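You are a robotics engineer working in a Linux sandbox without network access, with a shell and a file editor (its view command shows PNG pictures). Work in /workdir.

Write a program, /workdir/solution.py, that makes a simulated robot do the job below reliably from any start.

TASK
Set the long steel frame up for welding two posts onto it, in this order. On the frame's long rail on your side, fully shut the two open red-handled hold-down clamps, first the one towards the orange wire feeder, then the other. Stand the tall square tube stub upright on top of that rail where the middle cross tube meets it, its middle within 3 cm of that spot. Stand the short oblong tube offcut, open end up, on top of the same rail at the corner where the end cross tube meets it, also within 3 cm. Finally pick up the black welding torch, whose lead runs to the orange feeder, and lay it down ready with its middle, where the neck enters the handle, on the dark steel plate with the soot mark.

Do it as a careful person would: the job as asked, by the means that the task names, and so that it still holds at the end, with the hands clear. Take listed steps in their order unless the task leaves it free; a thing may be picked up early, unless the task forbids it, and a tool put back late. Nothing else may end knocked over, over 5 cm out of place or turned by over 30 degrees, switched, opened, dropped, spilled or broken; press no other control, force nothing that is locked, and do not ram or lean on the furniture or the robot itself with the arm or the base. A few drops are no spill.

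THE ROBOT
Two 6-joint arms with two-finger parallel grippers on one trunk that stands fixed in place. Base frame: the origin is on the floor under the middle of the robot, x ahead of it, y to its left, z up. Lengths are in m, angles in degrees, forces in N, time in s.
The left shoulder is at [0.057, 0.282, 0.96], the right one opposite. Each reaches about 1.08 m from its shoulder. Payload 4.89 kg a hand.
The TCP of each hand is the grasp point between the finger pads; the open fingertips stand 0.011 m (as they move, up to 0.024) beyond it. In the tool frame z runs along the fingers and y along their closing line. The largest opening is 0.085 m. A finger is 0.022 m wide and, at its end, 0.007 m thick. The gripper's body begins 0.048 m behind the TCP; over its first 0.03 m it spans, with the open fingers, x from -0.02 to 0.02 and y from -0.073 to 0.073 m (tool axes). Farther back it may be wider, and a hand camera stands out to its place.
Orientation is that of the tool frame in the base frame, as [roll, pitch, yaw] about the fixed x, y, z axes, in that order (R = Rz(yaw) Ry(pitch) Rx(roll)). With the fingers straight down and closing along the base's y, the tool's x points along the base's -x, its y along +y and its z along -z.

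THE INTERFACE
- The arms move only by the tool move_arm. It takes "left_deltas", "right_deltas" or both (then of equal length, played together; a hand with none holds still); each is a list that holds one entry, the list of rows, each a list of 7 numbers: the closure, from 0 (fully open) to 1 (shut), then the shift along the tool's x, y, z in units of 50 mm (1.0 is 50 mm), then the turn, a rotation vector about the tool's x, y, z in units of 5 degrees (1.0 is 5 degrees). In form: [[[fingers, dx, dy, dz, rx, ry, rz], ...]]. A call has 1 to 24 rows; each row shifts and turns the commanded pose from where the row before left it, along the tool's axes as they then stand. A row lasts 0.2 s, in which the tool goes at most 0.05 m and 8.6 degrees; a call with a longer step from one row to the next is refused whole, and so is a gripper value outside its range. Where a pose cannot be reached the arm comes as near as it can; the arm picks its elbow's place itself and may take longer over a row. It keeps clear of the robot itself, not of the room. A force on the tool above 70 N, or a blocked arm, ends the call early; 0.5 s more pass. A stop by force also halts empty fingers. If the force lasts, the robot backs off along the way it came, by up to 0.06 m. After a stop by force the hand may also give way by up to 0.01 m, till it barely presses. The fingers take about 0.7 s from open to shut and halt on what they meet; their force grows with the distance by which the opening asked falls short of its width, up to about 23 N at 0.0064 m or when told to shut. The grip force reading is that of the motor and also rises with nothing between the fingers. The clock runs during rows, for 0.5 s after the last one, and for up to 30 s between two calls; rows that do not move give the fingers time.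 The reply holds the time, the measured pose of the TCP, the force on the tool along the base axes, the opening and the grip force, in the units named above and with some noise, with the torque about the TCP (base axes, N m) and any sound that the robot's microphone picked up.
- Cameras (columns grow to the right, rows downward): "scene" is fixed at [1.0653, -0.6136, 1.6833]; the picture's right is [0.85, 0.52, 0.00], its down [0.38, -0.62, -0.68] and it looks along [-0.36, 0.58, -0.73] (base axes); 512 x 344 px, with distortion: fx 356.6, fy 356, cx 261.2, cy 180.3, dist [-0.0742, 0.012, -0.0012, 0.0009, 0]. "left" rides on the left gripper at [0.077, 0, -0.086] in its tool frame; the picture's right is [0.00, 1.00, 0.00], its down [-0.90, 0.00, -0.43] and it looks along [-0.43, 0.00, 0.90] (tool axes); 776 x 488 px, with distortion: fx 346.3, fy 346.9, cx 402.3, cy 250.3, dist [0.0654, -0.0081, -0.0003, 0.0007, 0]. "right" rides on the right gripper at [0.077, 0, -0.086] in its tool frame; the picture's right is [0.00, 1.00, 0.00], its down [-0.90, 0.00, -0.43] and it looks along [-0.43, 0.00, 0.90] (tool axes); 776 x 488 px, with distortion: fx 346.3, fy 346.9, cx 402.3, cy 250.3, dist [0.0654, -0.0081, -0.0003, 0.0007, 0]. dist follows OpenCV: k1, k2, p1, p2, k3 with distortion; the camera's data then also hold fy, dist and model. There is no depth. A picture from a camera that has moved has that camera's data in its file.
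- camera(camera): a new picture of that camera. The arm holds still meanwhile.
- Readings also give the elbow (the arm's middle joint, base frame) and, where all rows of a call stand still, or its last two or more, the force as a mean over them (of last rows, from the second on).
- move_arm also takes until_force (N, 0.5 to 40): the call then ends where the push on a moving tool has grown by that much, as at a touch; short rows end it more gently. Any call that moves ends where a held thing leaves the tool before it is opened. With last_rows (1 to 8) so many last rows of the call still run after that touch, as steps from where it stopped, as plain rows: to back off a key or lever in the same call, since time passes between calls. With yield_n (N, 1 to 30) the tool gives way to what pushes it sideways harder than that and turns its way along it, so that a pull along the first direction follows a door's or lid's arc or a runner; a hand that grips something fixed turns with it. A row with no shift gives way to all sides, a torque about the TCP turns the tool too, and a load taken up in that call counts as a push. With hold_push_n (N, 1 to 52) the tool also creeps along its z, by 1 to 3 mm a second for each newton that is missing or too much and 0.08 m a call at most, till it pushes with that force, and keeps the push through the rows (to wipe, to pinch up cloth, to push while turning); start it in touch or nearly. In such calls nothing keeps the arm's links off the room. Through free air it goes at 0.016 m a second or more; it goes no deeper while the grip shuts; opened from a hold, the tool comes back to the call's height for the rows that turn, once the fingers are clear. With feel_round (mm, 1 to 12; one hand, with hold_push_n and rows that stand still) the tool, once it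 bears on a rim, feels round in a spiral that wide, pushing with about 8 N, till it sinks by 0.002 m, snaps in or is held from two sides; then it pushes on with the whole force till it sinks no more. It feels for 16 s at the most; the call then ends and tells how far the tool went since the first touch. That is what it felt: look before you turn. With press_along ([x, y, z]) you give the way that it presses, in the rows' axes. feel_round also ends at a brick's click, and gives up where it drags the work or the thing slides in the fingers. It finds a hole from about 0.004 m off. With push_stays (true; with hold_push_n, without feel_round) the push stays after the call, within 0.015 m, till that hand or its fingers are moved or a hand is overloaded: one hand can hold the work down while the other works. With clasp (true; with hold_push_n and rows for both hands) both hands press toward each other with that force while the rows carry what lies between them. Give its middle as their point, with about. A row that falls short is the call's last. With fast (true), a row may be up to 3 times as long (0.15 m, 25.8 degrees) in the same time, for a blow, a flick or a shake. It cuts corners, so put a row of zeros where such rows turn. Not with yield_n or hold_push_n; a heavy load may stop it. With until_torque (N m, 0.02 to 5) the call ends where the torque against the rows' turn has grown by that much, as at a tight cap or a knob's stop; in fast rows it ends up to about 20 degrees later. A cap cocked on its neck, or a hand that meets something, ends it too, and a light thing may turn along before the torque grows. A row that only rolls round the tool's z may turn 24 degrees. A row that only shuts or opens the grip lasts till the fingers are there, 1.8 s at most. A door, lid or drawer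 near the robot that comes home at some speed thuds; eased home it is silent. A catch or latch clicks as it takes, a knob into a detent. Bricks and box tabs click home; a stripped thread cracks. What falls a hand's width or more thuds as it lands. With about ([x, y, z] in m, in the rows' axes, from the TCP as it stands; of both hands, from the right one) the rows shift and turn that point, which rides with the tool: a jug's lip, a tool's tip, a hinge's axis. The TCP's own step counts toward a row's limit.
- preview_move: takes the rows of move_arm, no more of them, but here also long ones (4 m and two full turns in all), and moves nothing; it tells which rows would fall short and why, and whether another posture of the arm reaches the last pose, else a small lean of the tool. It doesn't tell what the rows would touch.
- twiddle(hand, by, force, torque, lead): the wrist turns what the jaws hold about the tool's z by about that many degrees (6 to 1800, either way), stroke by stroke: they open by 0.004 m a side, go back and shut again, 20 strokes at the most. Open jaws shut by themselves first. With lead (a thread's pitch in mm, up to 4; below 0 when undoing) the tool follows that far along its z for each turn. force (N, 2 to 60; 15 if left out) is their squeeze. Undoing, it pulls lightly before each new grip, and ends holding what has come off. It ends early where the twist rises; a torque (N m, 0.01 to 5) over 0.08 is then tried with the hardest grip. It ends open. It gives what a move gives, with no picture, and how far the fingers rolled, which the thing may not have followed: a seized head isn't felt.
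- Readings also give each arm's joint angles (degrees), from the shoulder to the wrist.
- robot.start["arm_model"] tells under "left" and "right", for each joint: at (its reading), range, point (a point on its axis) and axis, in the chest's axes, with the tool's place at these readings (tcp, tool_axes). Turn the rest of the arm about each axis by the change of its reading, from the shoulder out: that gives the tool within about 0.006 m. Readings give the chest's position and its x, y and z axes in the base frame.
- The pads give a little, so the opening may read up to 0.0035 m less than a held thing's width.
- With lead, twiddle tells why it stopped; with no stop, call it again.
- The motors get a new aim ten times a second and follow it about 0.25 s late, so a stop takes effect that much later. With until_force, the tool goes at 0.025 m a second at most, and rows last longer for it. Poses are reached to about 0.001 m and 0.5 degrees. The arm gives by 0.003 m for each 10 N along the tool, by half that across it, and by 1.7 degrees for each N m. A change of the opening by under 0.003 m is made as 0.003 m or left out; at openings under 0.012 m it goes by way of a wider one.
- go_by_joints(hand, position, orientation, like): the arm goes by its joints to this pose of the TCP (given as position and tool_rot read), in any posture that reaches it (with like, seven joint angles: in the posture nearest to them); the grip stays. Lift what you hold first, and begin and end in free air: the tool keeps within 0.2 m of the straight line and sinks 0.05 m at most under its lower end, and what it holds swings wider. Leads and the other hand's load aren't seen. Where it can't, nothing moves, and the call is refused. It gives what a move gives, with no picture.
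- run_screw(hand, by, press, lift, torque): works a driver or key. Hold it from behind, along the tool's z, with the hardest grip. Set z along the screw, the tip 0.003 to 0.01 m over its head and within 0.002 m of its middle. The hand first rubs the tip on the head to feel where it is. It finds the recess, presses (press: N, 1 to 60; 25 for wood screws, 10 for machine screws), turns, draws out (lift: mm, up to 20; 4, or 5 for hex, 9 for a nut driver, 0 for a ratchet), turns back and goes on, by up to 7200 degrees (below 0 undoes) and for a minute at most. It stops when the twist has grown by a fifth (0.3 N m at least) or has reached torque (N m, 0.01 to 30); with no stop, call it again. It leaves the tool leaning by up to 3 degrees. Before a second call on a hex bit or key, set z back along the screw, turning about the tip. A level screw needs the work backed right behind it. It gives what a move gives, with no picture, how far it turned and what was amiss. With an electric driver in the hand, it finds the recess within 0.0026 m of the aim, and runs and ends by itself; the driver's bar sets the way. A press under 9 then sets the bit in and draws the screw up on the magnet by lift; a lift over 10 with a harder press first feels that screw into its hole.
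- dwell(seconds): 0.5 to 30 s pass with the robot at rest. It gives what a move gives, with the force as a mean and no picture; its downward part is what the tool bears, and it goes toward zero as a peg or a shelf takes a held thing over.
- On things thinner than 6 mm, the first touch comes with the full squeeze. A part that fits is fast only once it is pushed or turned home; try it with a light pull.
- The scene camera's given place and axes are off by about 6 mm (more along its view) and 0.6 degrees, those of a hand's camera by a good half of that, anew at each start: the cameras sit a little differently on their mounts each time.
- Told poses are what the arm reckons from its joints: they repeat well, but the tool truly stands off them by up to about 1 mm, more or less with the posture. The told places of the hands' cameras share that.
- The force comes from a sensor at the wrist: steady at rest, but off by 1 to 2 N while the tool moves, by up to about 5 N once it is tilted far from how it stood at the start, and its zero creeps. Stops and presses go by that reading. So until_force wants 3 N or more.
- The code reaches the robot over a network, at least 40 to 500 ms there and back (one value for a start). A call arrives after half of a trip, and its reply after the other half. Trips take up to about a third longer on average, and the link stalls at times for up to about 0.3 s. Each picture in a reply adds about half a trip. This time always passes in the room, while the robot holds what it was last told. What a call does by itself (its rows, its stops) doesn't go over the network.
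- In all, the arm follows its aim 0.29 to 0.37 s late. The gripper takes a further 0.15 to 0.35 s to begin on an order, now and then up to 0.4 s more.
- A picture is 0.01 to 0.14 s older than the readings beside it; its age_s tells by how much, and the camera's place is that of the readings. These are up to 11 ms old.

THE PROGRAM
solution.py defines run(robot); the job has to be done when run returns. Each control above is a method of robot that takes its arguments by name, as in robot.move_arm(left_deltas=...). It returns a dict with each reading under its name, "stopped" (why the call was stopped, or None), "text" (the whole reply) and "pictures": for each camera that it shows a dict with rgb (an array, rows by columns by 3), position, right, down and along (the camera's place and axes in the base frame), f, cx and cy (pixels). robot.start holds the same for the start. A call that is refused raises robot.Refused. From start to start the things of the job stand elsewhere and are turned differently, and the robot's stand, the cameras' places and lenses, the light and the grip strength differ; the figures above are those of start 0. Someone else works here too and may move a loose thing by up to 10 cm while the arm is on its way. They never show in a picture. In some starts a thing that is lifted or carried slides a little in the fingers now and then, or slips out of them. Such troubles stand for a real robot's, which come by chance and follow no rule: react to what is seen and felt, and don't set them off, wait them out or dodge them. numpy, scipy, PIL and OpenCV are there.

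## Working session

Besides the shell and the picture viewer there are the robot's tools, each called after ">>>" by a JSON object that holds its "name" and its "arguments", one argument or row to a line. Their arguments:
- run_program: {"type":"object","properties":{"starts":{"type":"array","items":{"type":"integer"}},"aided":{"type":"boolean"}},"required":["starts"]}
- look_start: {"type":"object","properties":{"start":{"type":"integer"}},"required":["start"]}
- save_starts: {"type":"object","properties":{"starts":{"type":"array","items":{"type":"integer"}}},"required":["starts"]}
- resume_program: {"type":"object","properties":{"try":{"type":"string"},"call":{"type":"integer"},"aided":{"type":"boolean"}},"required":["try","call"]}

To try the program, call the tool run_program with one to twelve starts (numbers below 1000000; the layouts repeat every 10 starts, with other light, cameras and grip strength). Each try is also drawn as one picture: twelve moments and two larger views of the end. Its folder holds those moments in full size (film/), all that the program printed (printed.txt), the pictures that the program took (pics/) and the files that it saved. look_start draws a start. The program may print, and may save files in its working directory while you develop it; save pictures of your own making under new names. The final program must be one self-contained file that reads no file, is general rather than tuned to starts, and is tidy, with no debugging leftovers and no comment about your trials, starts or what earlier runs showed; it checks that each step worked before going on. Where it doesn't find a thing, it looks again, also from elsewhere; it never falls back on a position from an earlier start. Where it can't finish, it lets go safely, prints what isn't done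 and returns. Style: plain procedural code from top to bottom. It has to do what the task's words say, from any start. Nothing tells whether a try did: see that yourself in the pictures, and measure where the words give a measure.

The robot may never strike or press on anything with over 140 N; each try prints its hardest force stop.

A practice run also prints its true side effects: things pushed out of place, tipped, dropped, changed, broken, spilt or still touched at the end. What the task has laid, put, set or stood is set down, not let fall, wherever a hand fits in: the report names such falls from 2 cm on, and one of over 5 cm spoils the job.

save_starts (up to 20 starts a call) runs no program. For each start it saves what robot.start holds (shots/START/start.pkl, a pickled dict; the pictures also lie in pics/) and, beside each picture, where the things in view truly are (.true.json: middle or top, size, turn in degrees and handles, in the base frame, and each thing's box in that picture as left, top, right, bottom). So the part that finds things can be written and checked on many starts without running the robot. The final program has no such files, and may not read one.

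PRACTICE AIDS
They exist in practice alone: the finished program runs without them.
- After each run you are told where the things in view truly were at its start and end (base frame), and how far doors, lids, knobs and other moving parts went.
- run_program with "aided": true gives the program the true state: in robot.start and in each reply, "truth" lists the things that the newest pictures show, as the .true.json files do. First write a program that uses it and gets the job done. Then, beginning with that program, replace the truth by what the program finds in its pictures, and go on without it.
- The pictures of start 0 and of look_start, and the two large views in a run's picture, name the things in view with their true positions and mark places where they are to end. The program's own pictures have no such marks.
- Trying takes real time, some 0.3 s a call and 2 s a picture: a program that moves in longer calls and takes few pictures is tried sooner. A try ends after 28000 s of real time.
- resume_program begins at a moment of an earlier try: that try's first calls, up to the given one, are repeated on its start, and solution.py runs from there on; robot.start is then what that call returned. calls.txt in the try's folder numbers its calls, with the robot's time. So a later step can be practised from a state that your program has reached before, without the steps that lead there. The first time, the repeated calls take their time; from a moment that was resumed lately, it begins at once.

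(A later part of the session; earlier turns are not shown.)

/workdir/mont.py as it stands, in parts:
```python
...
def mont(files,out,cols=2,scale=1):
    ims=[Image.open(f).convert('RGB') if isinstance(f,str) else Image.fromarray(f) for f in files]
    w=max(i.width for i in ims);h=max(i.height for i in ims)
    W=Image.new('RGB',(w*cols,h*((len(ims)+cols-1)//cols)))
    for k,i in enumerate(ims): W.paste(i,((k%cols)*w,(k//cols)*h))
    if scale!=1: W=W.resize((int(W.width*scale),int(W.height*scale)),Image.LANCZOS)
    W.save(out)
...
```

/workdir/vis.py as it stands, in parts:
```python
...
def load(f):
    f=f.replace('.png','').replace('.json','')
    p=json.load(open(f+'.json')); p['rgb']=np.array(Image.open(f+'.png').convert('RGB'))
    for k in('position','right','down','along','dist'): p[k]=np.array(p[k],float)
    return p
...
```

View /workdir/v/a.png

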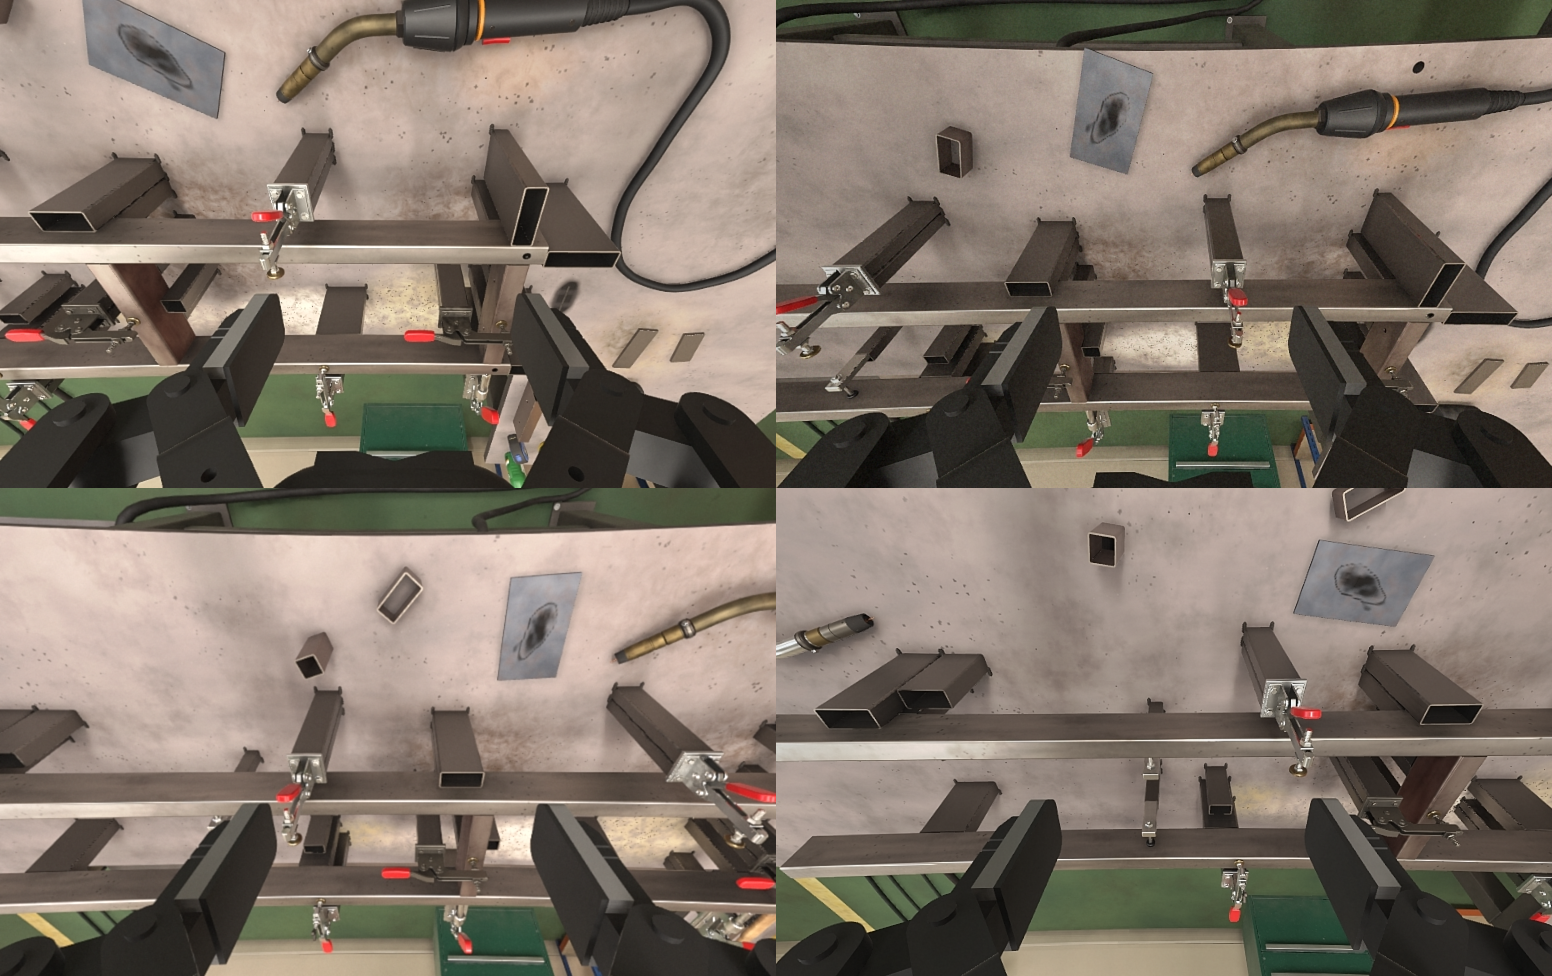

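View /workdir/v/b.png

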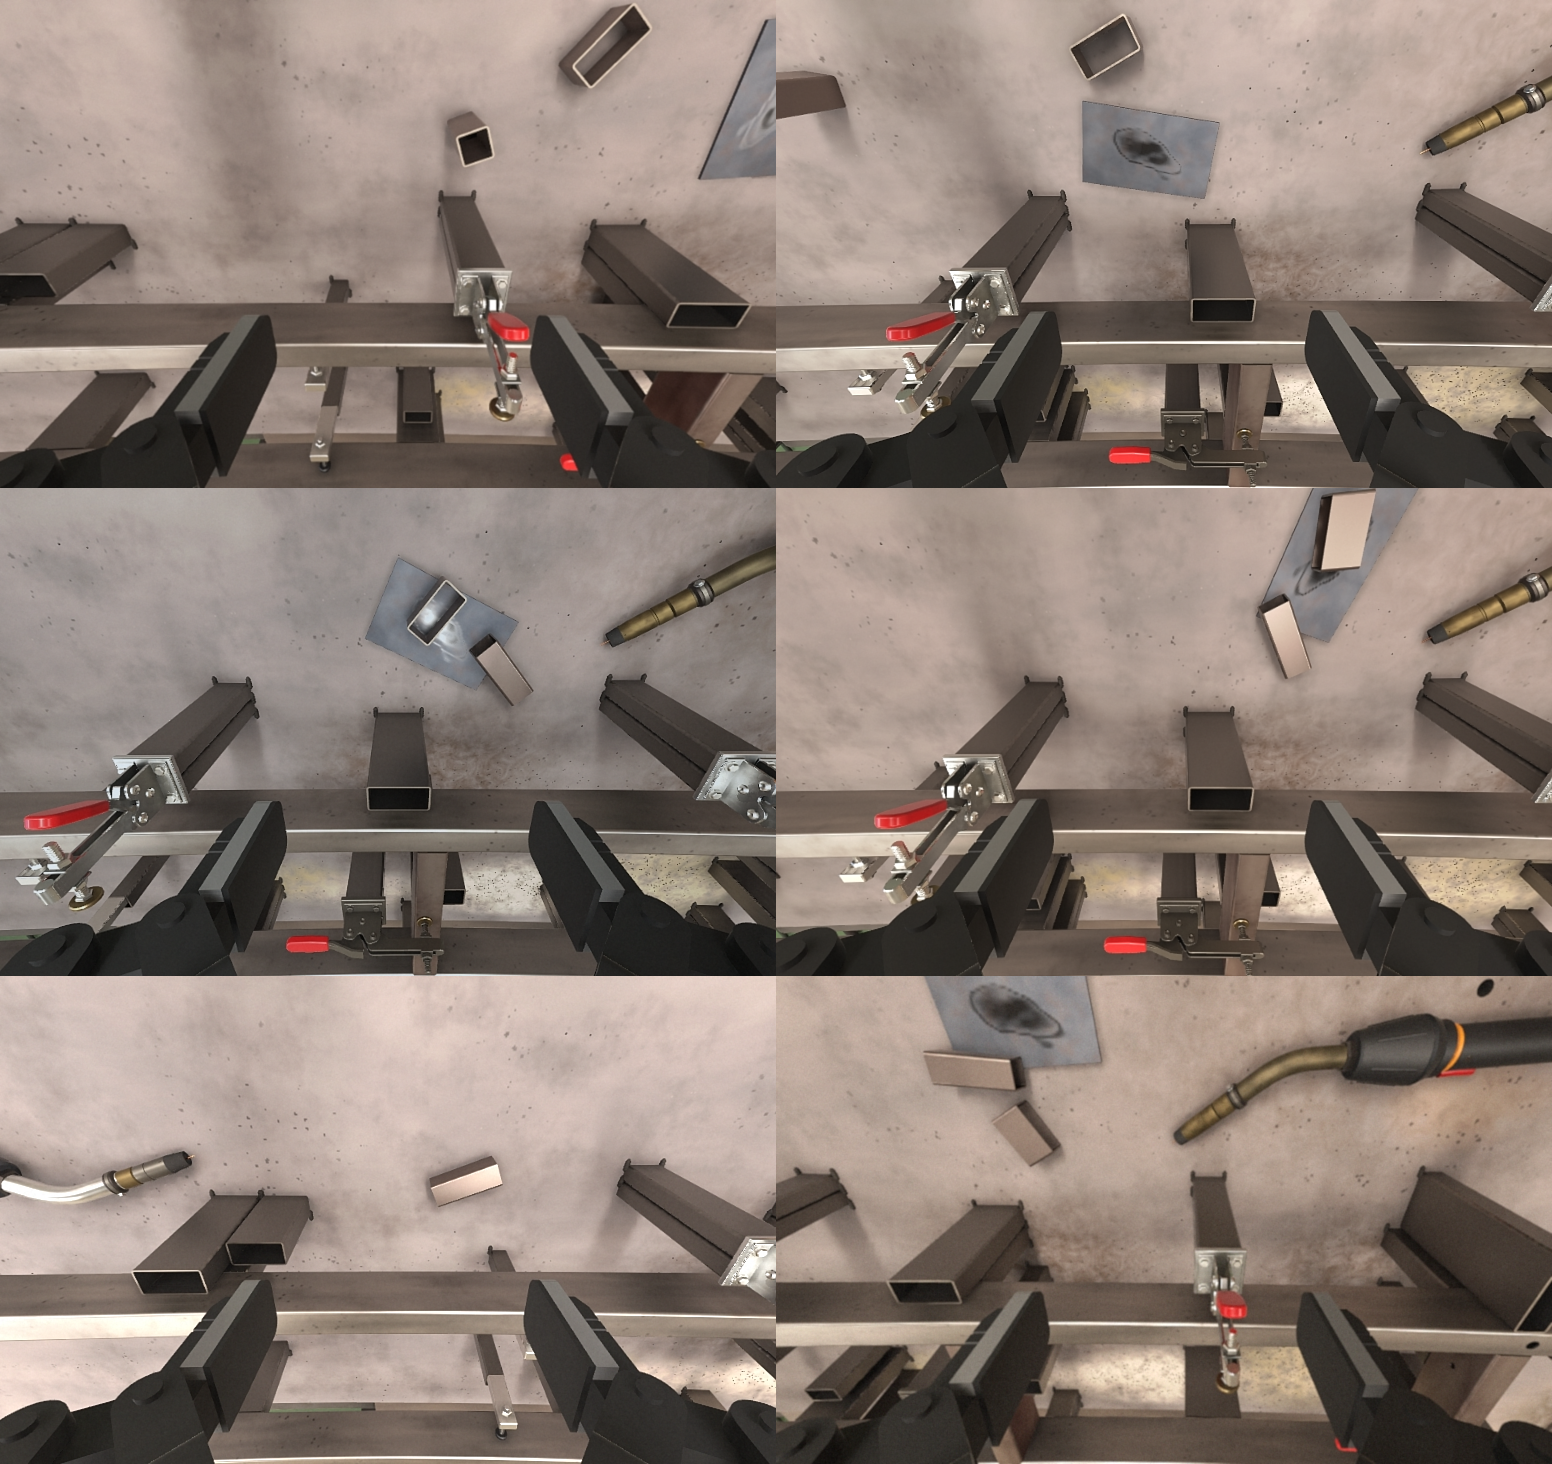

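```bash
cd /workdir; ls; cat kin.py; cat base_x.py; cat vis.py; cat mont.py; cat tr.py
```

```text
base_x.py
kin.py
mont.py
pics
runs
shots
solution.py
start0
tr.py
v
vis.py
import numpy as np
from scipy.spatial.transform import Rotation as Rot
def axrot(a,deg):
    a=np.asarray(a,float); a=a/np.linalg.norm(a); t=np.radians(deg)
    K=np.array([[0,-a[2],a[1]],[a[2],0,-a[0]],[-a[1],a[0],0]])
    return np.eye(3)+np.sin(t)*K+(1-np.cos(t))*K@K
J=[0,1,3,4,5,6]
class Arm:
    def __init__(s,st,hand):
        m=st['arm_model'][hand]; C=np.array(st['chest axes']).T; c=np.array(st['chest position'])
        s.at=np.array(m['at'])[J]; s.rng=np.array(m['range'])[J]
        s.pt=np.array(m['point'])[J]@C.T+c; s.ax=np.array(m['axis'])[J]@C.T
        s.tcp=C@np.array(m['tcp'])+c; s.R0=C@np.array(m['tool_axes']).T
    def fk(s,q):
        R=np.eye(3); t=np.zeros(3); P=[];A=[]
        for i in range(6):
            P.append(R@s.pt[i]+t); A.append(R@s.ax[i])
            Ri=axrot(s.ax[i],q[i]-s.at[i]); t=R@(s.pt[i]-Ri@s.pt[i])+t; R=R@Ri
        return R@s.tcp+t,R@s.R0,np.array(P),np.array(A)
    def ik(s,p,R,q=None,n=60):
        q=np.array(s.at if q is None else q,float)
        for _ in range(n):
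            x,Rx,P,A=s.fk(q)
            e=np.r_[p-x,0.3*Rot.from_matrix(R@Rx.T).as_rotvec()]
            if np.linalg.norm(e)<2e-4: return q,True
            Jm=np.r_[np.cross(A,x-P).T,0.3*A.T]
            d=np.degrees(Jm.T@np.linalg.solve(Jm@Jm.T+1e-4*np.eye(6),e))
            d*=min(1,15/np.abs(d).max()); q=np.clip(q+d,s.rng[:,0],s.rng[:,1])
        return q,False
def tool(az,tilt,roll=0):
    D=np.diag([-1.,1,-1])
    return axrot([0,0,1],az)@axrot([0,1,0],-tilt)@D@axrot([0,0,1],roll)
import numpy as np, pickle
from scipy.spatial.transform import Rotation as Rot
np.set_printoptions(precision=4,suppress=True,linewidth=160)
S={}
def axrot(a,deg):
    return Rot.from_rotvec(np.asarray(a,float)/np.linalg.norm(a)*np.radians(deg)).as_matrix()
def tool(az,tilt,roll=0):
    return axrot([0,0,1],az)@axrot([0,1,0],-tilt)@np.diag([-1.,1,-1])@axrot([0,0,1],roll)
def pose(hand):
    r=S['r']; return np.array(r[hand+'_position']),Rot.from_euler('xyz',r[hand+'_tool_rot'],degrees=True).as_matrix()
def rows_to(p0,R0,way,grip,step=0.045,turn=8):
    rows=[]
    for p1,R1 in way:
        p1=np.array(p1,float); w=Rot.from_matrix(R0.T@R1).as_rotvec()
        n=max(1,int(np.ceil(max(np.linalg.norm(p1-p0)/step,np.degrees(np.linalg.norm(w))/turn))))
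        for i in range(n):
            Ri=R0@Rot.from_rotvec(w*i/n).as_matrix()
            rows.append([grip,*(Ri.T@(p1-p0)/n/0.05),*(np.degrees(w)/n/5)])
        p0,R0=p1,R1
    return [[float(v) for v in r] for r in rows]
def go(robot,hand,way,grip=0,step=0.045,turn=8,**kw):
    rows=rows_to(*(S.get(hand) or pose(hand)),way,grip,step,turn); S[hand]=(np.array(way[-1][0],float),way[-1][1])
    for i in range(0,len(rows),24):
        r=robot.move_arm(**{hand+'_deltas':[rows[i:i+24]]},**kw); S['r']=r
        if r['stopped']:
            S[hand]=None; break
    p,R=pose(hand)
    log(hand,'t',r['time'],'pos',p,'err',p-way[-1][0],'rot',np.degrees(Rot.from_matrix(R@way[-1][1].T).as_rotvec()).round(1),'F',r[hand+'_wrist_force'],'T',r[hand+'_wrist_torque'],'w',r[hand+'_width'],'stop',r['stopped'],{k:v for k,v in r.items() if not k.startswith(('left','right','chest','time','text','truth','pict','stopped'))},[l for l in r['text'].split('\n') if not l.startswith(('left','right','chest','time'))])
    return r
def find(name,r=None):
    for t in (r or S['r']).get('truth',[]):
        if t['name']==name: return t

def grip(robot,hand,g):
    r=robot.move_arm(**{hand+'_deltas':[[[g,0,0,0,0,0,0]]]}); S['r']=r; log('grip',g,r[hand+'_width'],r[hand+'_grip_force'],r[hand+'_wrist_force']); return r

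LOG=[]
def log(*a): LOG.append(' '.join(str(x) for x in a))
def wrap(a,m): return (a+m/2)%m-m/2
import numpy as np, cv2, json
from PIL import Image
np.set_printoptions(precision=4,suppress=True,linewidth=160)
def load(f):
    f=f.replace('.png','').replace('.json','')
    p=json.load(open(f+'.json')); p['rgb']=np.array(Image.open(f+'.png').convert('RGB'))
    for k in('position','right','down','along','dist'): p[k]=np.array(p[k],float)
    return p
def project(p,X):
    X=np.asarray(X,float); d=X-p['position']
    z=d@p['along']; z=np.where(z>1e-3,z,np.nan); x=d@p['right']/z; y=d@p['down']/z
    k1,k2,p1,p2,k3=p['dist']; r=x*x+y*y; r=np.where(r<3,r,np.nan); g=1+r*(k1+r*(k2+r*k3))
    return np.stack([p['f']*(x*g+2*p1*x*y+p2*(r+2*x*x))+p['cx'],p['fy']*(y*g+p1*(r+2*y*y)+2*p2*x*y)+p['cy']],-1)
def ray(p,uv):
    K=np.array([[p['f'],0,p['cx']],[0,p['fy'],p['cy']],[0,0,1]])
    n=cv2.undistortPoints(np.asarray(uv,float).reshape(-1,1,2),K,p['dist']).reshape(-1,2)
    d=n[:,:1]*p['right']+n[:,1:]*p['down']+p['along']
    return (d/np.linalg.norm(d,axis=1,keepdims=True)).reshape(np.shape(uv)[:-1]+(3,))
def hit(p,uv,v,ax=2):
    d=ray(p,uv); return p['position']+d*((v-p['position'][ax])/d[...,ax])[...,None]
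def tri(obs):
    A=np.zeros((3,3));b=np.zeros(3)
    for p,uv in obs:
        d=ray(p,uv);M=np.eye(3)-np.outer(d,d);A+=M;b+=M@p['position']
    X=np.linalg.solve(A,b); return X,[np.round(project(p,X)-uv,1) for p,uv in obs]
def ortho(p,o,u,v,nu,nv,res):
    a,b=np.meshgrid(np.arange(nu)*res,np.arange(nv)*res)
    X=np.array(o)+a[...,None]*np.array(u,float)+b[...,None]*np.array(v,float)
    uv=np.nan_to_num(project(p,X),nan=-9).astype(np.float32)
    return cv2.remap(p['rgb'],uv[...,0],uv[...,1],cv2.INTER_CUBIC)
def grid(im,o,ua,va,res,step=0.01,us=1,vs=1):
    im=im.copy()
    for i in range(int(im.shape[1]*res/step)+1):
        x=int(round(i*step/res)); cv2.line(im,(x,0),(x,im.shape[0]),(0,255,255) if i%5==0 else (0,110,110),1)
        if i%2==0: cv2.putText(im,'%.2f'%(o[ua]+us*i*step),(x+2,12),0,0.4,(255,255,0),1)
    for i in range(int(im.shape[0]*res/step)+1):
        y=int(round(i*step/res)); cv2.line(im,(0,y),(im.shape[1],y),(0,255,255) if i%5==0 else (0,110,110),1)
        if i%2==0: cv2.putText(im,'%.2f'%(o[va]+vs*i*step),(2,y-2),0,0.4,(255,255,0),1)
    return im
import sys
from PIL import Image
def mont(files,out,cols=2,scale=1):
    ims=[Image.open(f).convert('RGB') if isinstance(f,str) else Image.fromarray(f) for f in files]
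    w=max(i.width for i in ims);h=max(i.height for i in ims)
    W=Image.new('RGB',(w*cols,h*((len(ims)+cols-1)//cols)))
    for k,i in enumerate(ims): W.paste(i,((k%cols)*w,(k//cols)*h))
    if scale!=1: W=W.resize((int(W.width*scale),int(W.height*scale)),Image.LANCZOS)
    W.save(out)
if __name__=='__main__': mont(sys.argv[3:],sys.argv[1],int(sys.argv[2]))
import json,pickle
def truth(s):
    T={}
    for c in ['scene','right','left']:
        for t in json.load(open(f'/workdir/shots/{s}/pics/000_{c}.true.json'))['things']:
            T.setdefault(t['name'],t)
    return T
def start(s): return pickle.load(open(f'/workdir/shots/{s}/start.pkl','rb'))
```

```bash
cd /workdir; cat runs/007_start2/solution.py; ls runs; ls runs/008_start20 runs/008_start20/pics | head -60
```

```text
import numpy as np, pickle
from scipy.spatial.transform import Rotation as Rot
np.set_printoptions(precision=4,suppress=True,linewidth=160)
S={}
def axrot(a,deg):
    return Rot.from_rotvec(np.asarray(a,float)/np.linalg.norm(a)*np.radians(deg)).as_matrix()
def tool(az,tilt,roll=0):
    return axrot([0,0,1],az)@axrot([0,1,0],-tilt)@np.diag([-1.,1,-1])@axrot([0,0,1],roll)
def pose(hand):
    r=S['r']; return np.array(r[hand+'_position']),Rot.from_euler('xyz',r[hand+'_tool_rot'],degrees=True).as_matrix()
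def rows_to(p0,R0,way,grip,step=0.045,turn=8):
    rows=[]
    for p1,R1 in way:
        p1=np.array(p1,float); w=Rot.from_matrix(R0.T@R1).as_rotvec()
        n=max(1,int(np.ceil(max(np.linalg.norm(p1-p0)/step,np.degrees(np.linalg.norm(w))/turn))))
        for i in range(n):
            Ri=R0@Rot.from_rotvec(w*i/n).as_matrix()
            rows.append([grip,*(Ri.T@(p1-p0)/n/0.05),*(np.degrees(w)/n/5)])
        p0,R0=p1,R1
    return [[float(v) for v in r] for r in rows]
def go(robot,hand,way,grip=0,step=0.045,turn=8,**kw):
    rows=rows_to(*(S.get(hand) or pose(hand)),way,grip,step,turn); S[hand]=(np.array(way[-1][0],float),way[-1][1])
    for i in range(0,len(rows),24):
        r=robot.move_arm(**{hand+'_deltas':[rows[i:i+24]]},**kw); S['r']=r
        if r['stopped']:
            S[hand]=None; break
    p,R=pose(hand)
    print(hand,'t',r['time'],'pos',p,'err',p-way[-1][0],'rot',np.degrees(Rot.from_matrix(R@way[-1][1].T).as_rotvec()).round(1),'F',r[hand+'_wrist_force'],'T',r[hand+'_wrist_torque'],'w',r[hand+'_width'],'stop',r['stopped'],[l for l in r['text'].split('\n') if not l.startswith(('left','right','chest','time','stops so','stopped in'))])
    return r
def find(name,r=None):
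    for t in (r or S['r']).get('truth',[]):
        if t['name']==name: return t

def grip(robot,hand,g):
    r=robot.move_arm(**{hand+'_deltas':[[[g,0,0,0,0,0,0]]]}); S['r']=r; print('grip',g,r[hand+'_width'],r[hand+'_grip_force'],r[hand+'_wrist_force']); return r
T={}
def upd(r):
    for t in r.get('truth',[]): T[t['name']]=t
def see(robot,c,name=None):
    r=robot.camera(camera=c); upd(r)
    if name: 
        t=find(name,r); print('   SEE',name,t and {k:t[k] for k in t if k in('centre','yaw','tilt','now')})
def clamp(robot,hand,name):
    go(robot,hand,[([0.68,0.22 if hand=='left' else -0.28,1.2],tool(0,10))]); see(robot,hand)
    piv=np.array(T[name]['pivot'])
    def at(a,r=0.055): 
        t=np.radians(a+7); return piv+r*np.array([-np.cos(t),0,np.sin(t)])
    R=tool(0,20); z=R[:,2]
    go(robot,hand,[(at(62)-z*0.12,R),(at(62)-z*0.008,R)],grip=0.5)
    grip(robot,hand,1)
    go(robot,hand,[(at(a)-z*0.008,R) for a in [50,38,28,20]],grip=1)
    grip(robot,hand,0.6)
    c=piv+[-0.052,0,0.010]-z*0.024-R[:,0]*0.008
    go(robot,hand,[(c+[0,0,0.022],R)],grip=0.6)
    grip(robot,hand,1)
    go(robot,hand,[(c+[0,0,-0.02],R)],grip=1,step=0.004,until_force=6)
    p,_=pose(hand)
    go(robot,hand,[(p+[0,0,-0.012],R)],grip=1,step=0.004); go(robot,hand,[(p+[0,0,-0.025],R)],grip=1,step=0.0012)
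    go(robot,hand,[(c+[0,0,0.03],R),(c+[-0.08,0,0.15],tool(0,10))],grip=1)
    see(robot,hand,name)
def wrap(a,m): return (a+m/2)%m-m/2
def carry(robot,hand,name,az,tilt,h,goal,g0):
    t=T[name]; R=tool(az,tilt); z=R[:,2]; p=np.array(t['centre']); p[2]=0.76+h
    go(robot,hand,[(p-z*0.08+[0,0,0.2],R),(p-z*0.08,R)],grip=g0); see(robot,hand,name)
    p[:2]=T[name]['centre'][:2]
    go(robot,hand,[(p-z*0.08,R),(p,R)],grip=g0,step=0.02); see(robot,hand,name)
    grip(robot,hand,1)
    go(robot,hand,[(p+[0,0,0.03],R)],grip=1,step=0.02); see(robot,hand,name)
    x=goal[0]-0.2
    R2=tool(0,tilt); g=np.array(goal)+[0,0,h]
    go(robot,hand,[([min(x,p[0]),p[1],p[2]+0.08],R),([x,p[1],1.03+h],R),([x,g[1],1.03+h],R2),(g+[0,0,0.03],R2)],grip=1,step=0.035); see(robot,hand,name)
    go(robot,hand,[(g+[0,0,-0.01],R2)],grip=1,step=0.003,until_force=4); see(robot,hand,name)
    grip(robot,hand,g0)
    p,_=pose(hand)
    go(robot,hand,[(p-R2[:,2]*0.08,R2)],grip=g0,step=0.02); see(robot,hand,name)
    go(robot,hand,[([0.6,0.3 if hand=='left' else -0.35,1.2],tool(0,0))],grip=0)
def run(robot):
    S['r']=robot.start; upd(robot.start)
    clamp(robot,'left','plain rail near clamp')
    go(robot,'left',[([0.6,0.3,1.2],tool(0,0))]); see(robot,'left')
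    clamp(robot,'right','plain rail far clamp')
    go(robot,'right',[([0.65,-0.4,1.15],tool(0,0))]); see(robot,'right')
    f=np.array(T['part-welded steel frame']['centre'])
    t=T['square tube stub']
    carry(robot,'right','square tube stub',wrap(t['yaw'],90),45,0.065,[f[0]-0.105,f[1]+0.206,0.94],0.25)
    go(robot,'right',[([0.45,-0.5,1.2],tool(0,0))])
    go(robot,'left',[([0.62,0.0,1.1],tool(0,0))]); see(robot,'left')
    t=T['tube offcut']
    az=wrap(t['yaw']+40,90)-40
    carry(robot,'left','tube offcut',az,32,0.030,[f[0]-0.105,f[1]+0.722,0.94],0)
    name='black welding torch'
    see(robot,'left',name)
    b=np.array(T[name]['centre']); pl=np.array(T['wide test plate']['centre'])
    p=b+[-0.035,0.012,0]; p[2]=0.792
    R=tool(-87,10)
    go(robot,'left',[(p+[0,0,0.15],R)]); see(robot,'left',name)
    go(robot,'left',[(p,R)],step=0.02); see(robot,'left',name)
    grip(robot,'left',1)
    go(robot,'left',[(p+[0,0,0.02],R)],grip=1,step=0.01); see(robot,'left',name)
    go(robot,'left',[(p+[0,0,0.04],R)],grip=1,step=0.01); see(robot,'left',name); see(robot,'scene',name)
    q=pl+[-0.02,0.04,0]; q[2]=0.796
    for k in (0.33,0.66,1):
        go(robot,'left',[(p+(q-p)*k+[0,0,0.04],R)],grip=1,step=0.02); see(robot,'left',name)
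    see(robot,'scene',name)
    for h in (0.02,0.01,0.005,0,-0.003):
        go(robot,'left',[(q+[0,0,h],R)],grip=1,step=0.005)
    grip(robot,'left',0)
    go(robot,'left',[(q+[0,0,0.15],R)],step=0.02); see(robot,'left',name)
    go(robot,'left',[([0.6,0.1,1.2],tool(0,0))]); see(robot,'left',name); see(robot,'scene',name)
002_start1
003_start0
004_start0
005_start0
006_start0
007_start1
007_start2
007_start3
007_start4
007_start5
007_start6
008_start20
008_start21
008_start22
008_start23
008_start24
008_start25
008_start26
008_start27
008_start28
008_start29
runs/008_start20:
calls.txt
data.pkl
film
film.png
log.txt
pics
printed.txt
solution.py

runs/008_start20/pics:
000_left.json
000_left.png
000_right.json
000_right.png
000_scene.json
000_scene.png
002_left.json
002_left.png
005_left.json
005_left.png
009_right.json
009_right.png
011_right.json
011_right.png
015_right.json
015_right.png
017_right.json
017_right.png
019_right.json
019_right.png
023_left.json
023_left.png
026_left.json
026_left.png
028_left.json
028_left.png
038_right.json
038_right.png
047_right.json
047_right.png
049_right.json
049_right.png
051_right.json
051_right.png
054_right.json
054_right.png
058_left.json
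058_left.png
060_left.json
060_left.png
062_left.json
062_left.png
073_right.json
073_right.png
081_right.json
081_right.png
084_right.json
084_right.png
086_right.json
```

View /workdir/start0/pics/000_scene.png

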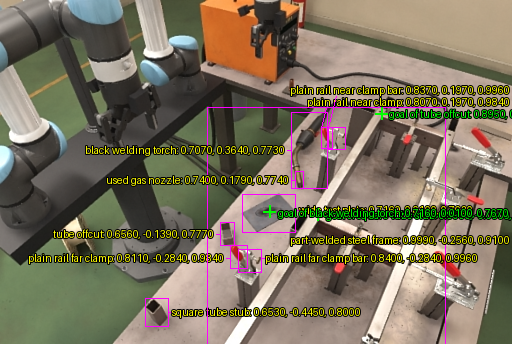

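```bash
cd /workdir; cat > ds.py <<'E'
import pickle, numpy as np
def data(s):
    D=pickle.load(open(f'/workdir/runs/008_start{s}/data.pkl','rb'))
    for d in D:
        for k in('position','right','down','along','dist'): d['pic'][k]=np.array(d['pic'][k],float)
    return D
E
python -c "
from ds import *; from mont import mont
for s in range(20,30):
    D=data(s); print(s,[(d['tag'],d['cam'][0]) for d in D][:6],len(D)); p=D[0]['pic']; print({k:p[k] for k in ('f','fy','cx','cy','dist')},p['rgb'].shape)
D=data(20); print(D[0]['pic'].keys()); 
for k,v in D[0]['truth'].items(): print(k,v)
mont([d['pic']['rgb'] for d in D if d['tag']=='jig'],'v/a.png',2)
"
```

```text
20 [('jig', 'l'), ('jig', 'l'), ('jig', 'r'), ('jig', 'r'), ('up', 'r'), ('up', 'r')] 26
{'f': 346.3, 'fy': 346.9, 'cx': 402.3, 'cy': 250.3, 'dist': array([ 0.0654, -0.0081, -0.0003,  0.0007,  0.    ])} (488, 776, 3)
21 [('jig', 'l'), ('jig', 'l'), ('jig', 'r'), ('jig', 'r'), ('up', 'r'), ('up', 'r')] 26
{'f': 346.3, 'fy': 346.9, 'cx': 402.3, 'cy': 250.3, 'dist': array([ 0.0654, -0.0081, -0.0003,  0.0007,  0.    ])} (488, 776, 3)
22 [('jig', 'l'), ('jig', 'l'), ('jig', 'r'), ('jig', 'r'), ('up', 'r'), ('up', 'r')] 26
{'f': 346.3, 'fy': 346.9, 'cx': 402.3, 'cy': 250.3, 'dist': array([ 0.0654, -0.0081, -0.0003,  0.0007,  0.    ])} (488, 776, 3)
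23 [('jig', 'l'), ('jig', 'l'), ('jig', 'r'), ('jig', 'r'), ('up', 'r'), ('up', 'r')] 25
{'f': 346.3, 'fy': 346.9, 'cx': 402.3, 'cy': 250.3, 'dist': array([ 0.0654, -0.0081, -0.0003,  0.0007,  0.    ])} (488, 776, 3)
24 [('jig', 'l'), ('jig', 'l'), ('jig', 'r'), ('jig', 'r'), ('up', 'r'), ('up', 'r')] 26
{'f': 346.3, 'fy': 346.9, 'cx': 402.3, 'cy': 250.3, 'dist': array([ 0.0654, -0.0081, -0.0003,  0.0007,  0.    ])} (488, 776, 3)
25 [('jig', 'l'), ('jig', 'l'), ('jig', 'r'), ('jig', 'r'), ('up', 'r'), ('up', 'r')] 25
{'f': 346.3, 'fy': 346.9, 'cx': 402.3, 'cy': 250.3, 'dist': array([ 0.0654, -0.0081, -0.0003,  0.0007,  0.    ])} (488, 776, 3)
26 [('jig', 'l'), ('jig', 'l'), ('jig', 'r'), ('jig', 'r'), ('up', 'r'), ('up', 'r')] 26
{'f': 346.3, 'fy': 346.9, 'cx': 402.3, 'cy': 250.3, 'dist': array([ 0.0654, -0.0081, -0.0003,  0.0007,  0.    ])} (488, 776, 3)
27 [('jig', 'l'), ('jig', 'l'), ('jig', 'r'), ('jig', 'r'), ('up', 'r'), ('up', 'r')] 26
{'f': 346.3, 'fy': 346.9, 'cx': 402.3, 'cy': 250.3, 'dist': array([ 0.0654, -0.0081, -0.0003,  0.0007,  0.    ])} (488, 776, 3)
28 [('jig', 'l'), ('jig', 'l'), ('jig', 'r'), ('jig', 'r'), ('up', 'r'), ('up', 'r')] 25
{'f': 346.3, 'fy': 346.9, 'cx': 402.3, 'cy': 250.3, 'dist': array([ 0.0654, -0.0081, -0.0003,  0.0007,  0.    ])} (488, 776, 3)
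29 [('jig', 'l'), ('jig', 'l'), ('jig', 'r'), ('jig', 'r'), ('up', 'r'), ('up', 'r')] 26
{'f': 346.3, 'fy': 346.9, 'cx': 402.3, 'cy': 250.3, 'dist': array([ 0.0654, -0.0081, -0.0003,  0.0007,  0.    ])} (488, 776, 3)
dict_keys(['position', 'right', 'down', 'along', 'f', 'cx', 'cy', 'fy', 'dist', 'model', 'age_s', 'rgb'])
plain rail near clamp {'name': 'plain rail near clamp', 'centre': [0.807, 0.197, 0.984], 'handles': [[0.799, 0.197, 1.0]], 'moves': 'turns', 'axis': [0.0, 1.0, 0.0], 'pivot': [0.815, 0.197, 0.956], 'now': 62.0, 'shut_open': [0.0, 62.0]}
plain rail far clamp {'name': 'plain rail far clamp', 'centre': [0.811, -0.284, 0.984], 'handles': [[0.803, -0.284, 1.0]], 'moves': 'turns', 'axis': [0.0, 1.0, 0.0], 'pivot': [0.819, -0.284, 0.956], 'now': 62.0, 'shut_open': [0.0, 62.0]}
square tube stub {'name': 'square tube stub', 'centre': [0.653, -0.445, 0.8], 'size': [0.03, 0.03, 0.08], 'yaw': 85.0, 'tilt': 0, 'foot_top_z': [0.76, 0.84]}
part-welded steel frame {'name': 'part-welded steel frame', 'centre': [0.999, -0.256, 0.91], 'size': [0.24, 1.511, 0.06], 'yaw': 180.0, 'tilt': 0, 'foot_top_z': [0.88, 0.94]}
tube offcut {'name': 'tube offcut', 'centre': [0.656, -0.139, 0.777], 'size': [0.03, 0.06, 0.035], 'yaw': -135.0, 'tilt': 0, 'foot_top_z': [0.76, 0.795]}
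black welding torch {'name': 'black welding torch', 'centre': [0.707, 0.364, 0.773], 'size': [0.224, 0.06, 0.394], 'yaw': 44.0, 'tilt': 103, 'foot_top_z': [0.66, 0.885], 'handles': [[0.664, 0.482, 0.783]]}
wide test plate {'name': 'wide test plate', 'centre': [0.716, 0.01, 0.762], 'size': [0.15, 0.09, 0.004], 'yaw': -115.0, 'tilt': 0, 'foot_top_z': [0.76, 0.764]}
orange wire feeder volts dial {'name': 'orange wire feeder volts dial', 'centre': [0.368, 0.742, 0.94], 'handles': [[0.372, 0.742, 0.94]], 'moves': 'turns', 'axis': [-1.0, 0.0, 0.0], 'pivot': [0.356, 0.742, 0.94], 'now': -0.0, 'shut_open': [-50.0, 55.0]}
orange wire feeder trigger mode switch {'name': 'orange wire feeder trigger mode switch', 'centre': [0.368, 0.74, 0.872], 'handles': [[0.372, 0.74, 0.872]], 'moves': 'turns', 'axis': [-1.0, 0.0, 0.0], 'pivot': [0.356, 0.74, 0.872], 'now': -35.0, 'shut_open': [-35.0, 35.0]}
orange wire feeder wire speed dial {'name': 'orange wire feeder wire speed dial', 'centre': [0.368, 0.837, 0.94], 'handles': [[0.372, 0.837, 0.94]], 'moves': 'turns', 'axis': [-1.0, 0.0, 0.0], 'pivot': [0.356, 0.837, 0.94], 'now': -0.0, 'shut_open': [-50.0, 55.0]}
orange wire feeder inch key {'name': 'orange wire feeder inch key', 'centre': [0.362, 0.803, 0.875], 'handles': [[0.367, 0.803, 0.875]], 'moves': 'slides', 'axis': [-1.0, 0.0, 0.0], 'now': -0.0, 'shut_open': [0.0, 0.004]}
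new gas nozzle {'name': 'new gas nozzle', 'centre': [0.45, 0.665, 0.8], 'size': [0.021, 0.021, 0.056], 'yaw': 180.0, 'tilt': 0, 'foot_top_z': [0.772, 0.828]}
orange wire feeder gas test key {'name': 'orange wire feeder gas test key', 'centre': [0.362, 0.851, 0.875], 'handles': [[0.367, 0.851, 0.875]], 'moves': 'slides', 'axis': [-1.0, 0.0, 0.0], 'now': -0.0, 'shut_open': [0.0, 0.004]}
nozzle peg {'name': 'nozzle peg', 'centre': [0.45, 0.665, 0.78], 'size': [0.07, 0.05, 0.04], 'yaw': 180.0, 'tilt': 0, 'foot_top_z': [0.76, 0.8]}
orange wire feeder door {'name': 'orange wire feeder door', 'centre': [0.132, 0.898, 0.919], 'handles': [[0.275, 0.929, 0.92]], 'moves': 'turns', 'axis': [0.0, 0.0, 1.0], 'pivot': [-0.053, 0.9, 0.91], 'now': 0.0, 'shut_open': [0.0, 100.0]}
plain rail near clamp bar {'name': 'plain rail near clamp bar', 'centre': [0.837, 0.197, 0.996], 'moves': 'turns', 'axis': [0.0, -1.0, 0.0], 'pivot': [0.839, 0.197, 0.96], 'now': 90.0, 'shut_open': [0.0, 90.0]}
end tube clamp {'name': 'end tube clamp', 'centre': [1.02, 0.361, 0.962], 'handles': [[1.02, 0.344, 0.962]], 'moves': 'turns', 'axis': [-1.0, 0.0, 0.0], 'pivot': [1.02, 0.39, 0.956], 'now': -0.0, 'shut_open': [0.0, 62.0]}
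end tube clamp bar {'name': 'end tube clamp bar', 'centre': [1.02, 0.45, 0.962], 'moves': 'turns', 'axis': [1.0, 0.0, 0.0], 'pivot': [1.02, 0.414, 0.96], 'now': 0.0, 'shut_open': [0.0, 90.0]}
black welding torch trigger {'name': 'black welding torch trigger', 'centre': [0.688, 0.436, 0.775], 'handles': [[0.692, 0.436, 0.773]], 'moves': 'slides', 'axis': [-0.9, 0.0, 0.43], 'now': -0.0, 'shut_open': [0.0, 0.004]}
used gas nozzle {'name': 'used gas nozzle', 'centre': [0.74, 0.179, 0.774], 'size': [0.021, 0.021, 0.056], 'yaw': 44.0, 'tilt': 103, 'foot_top_z': [0.754, 0.794]}
```

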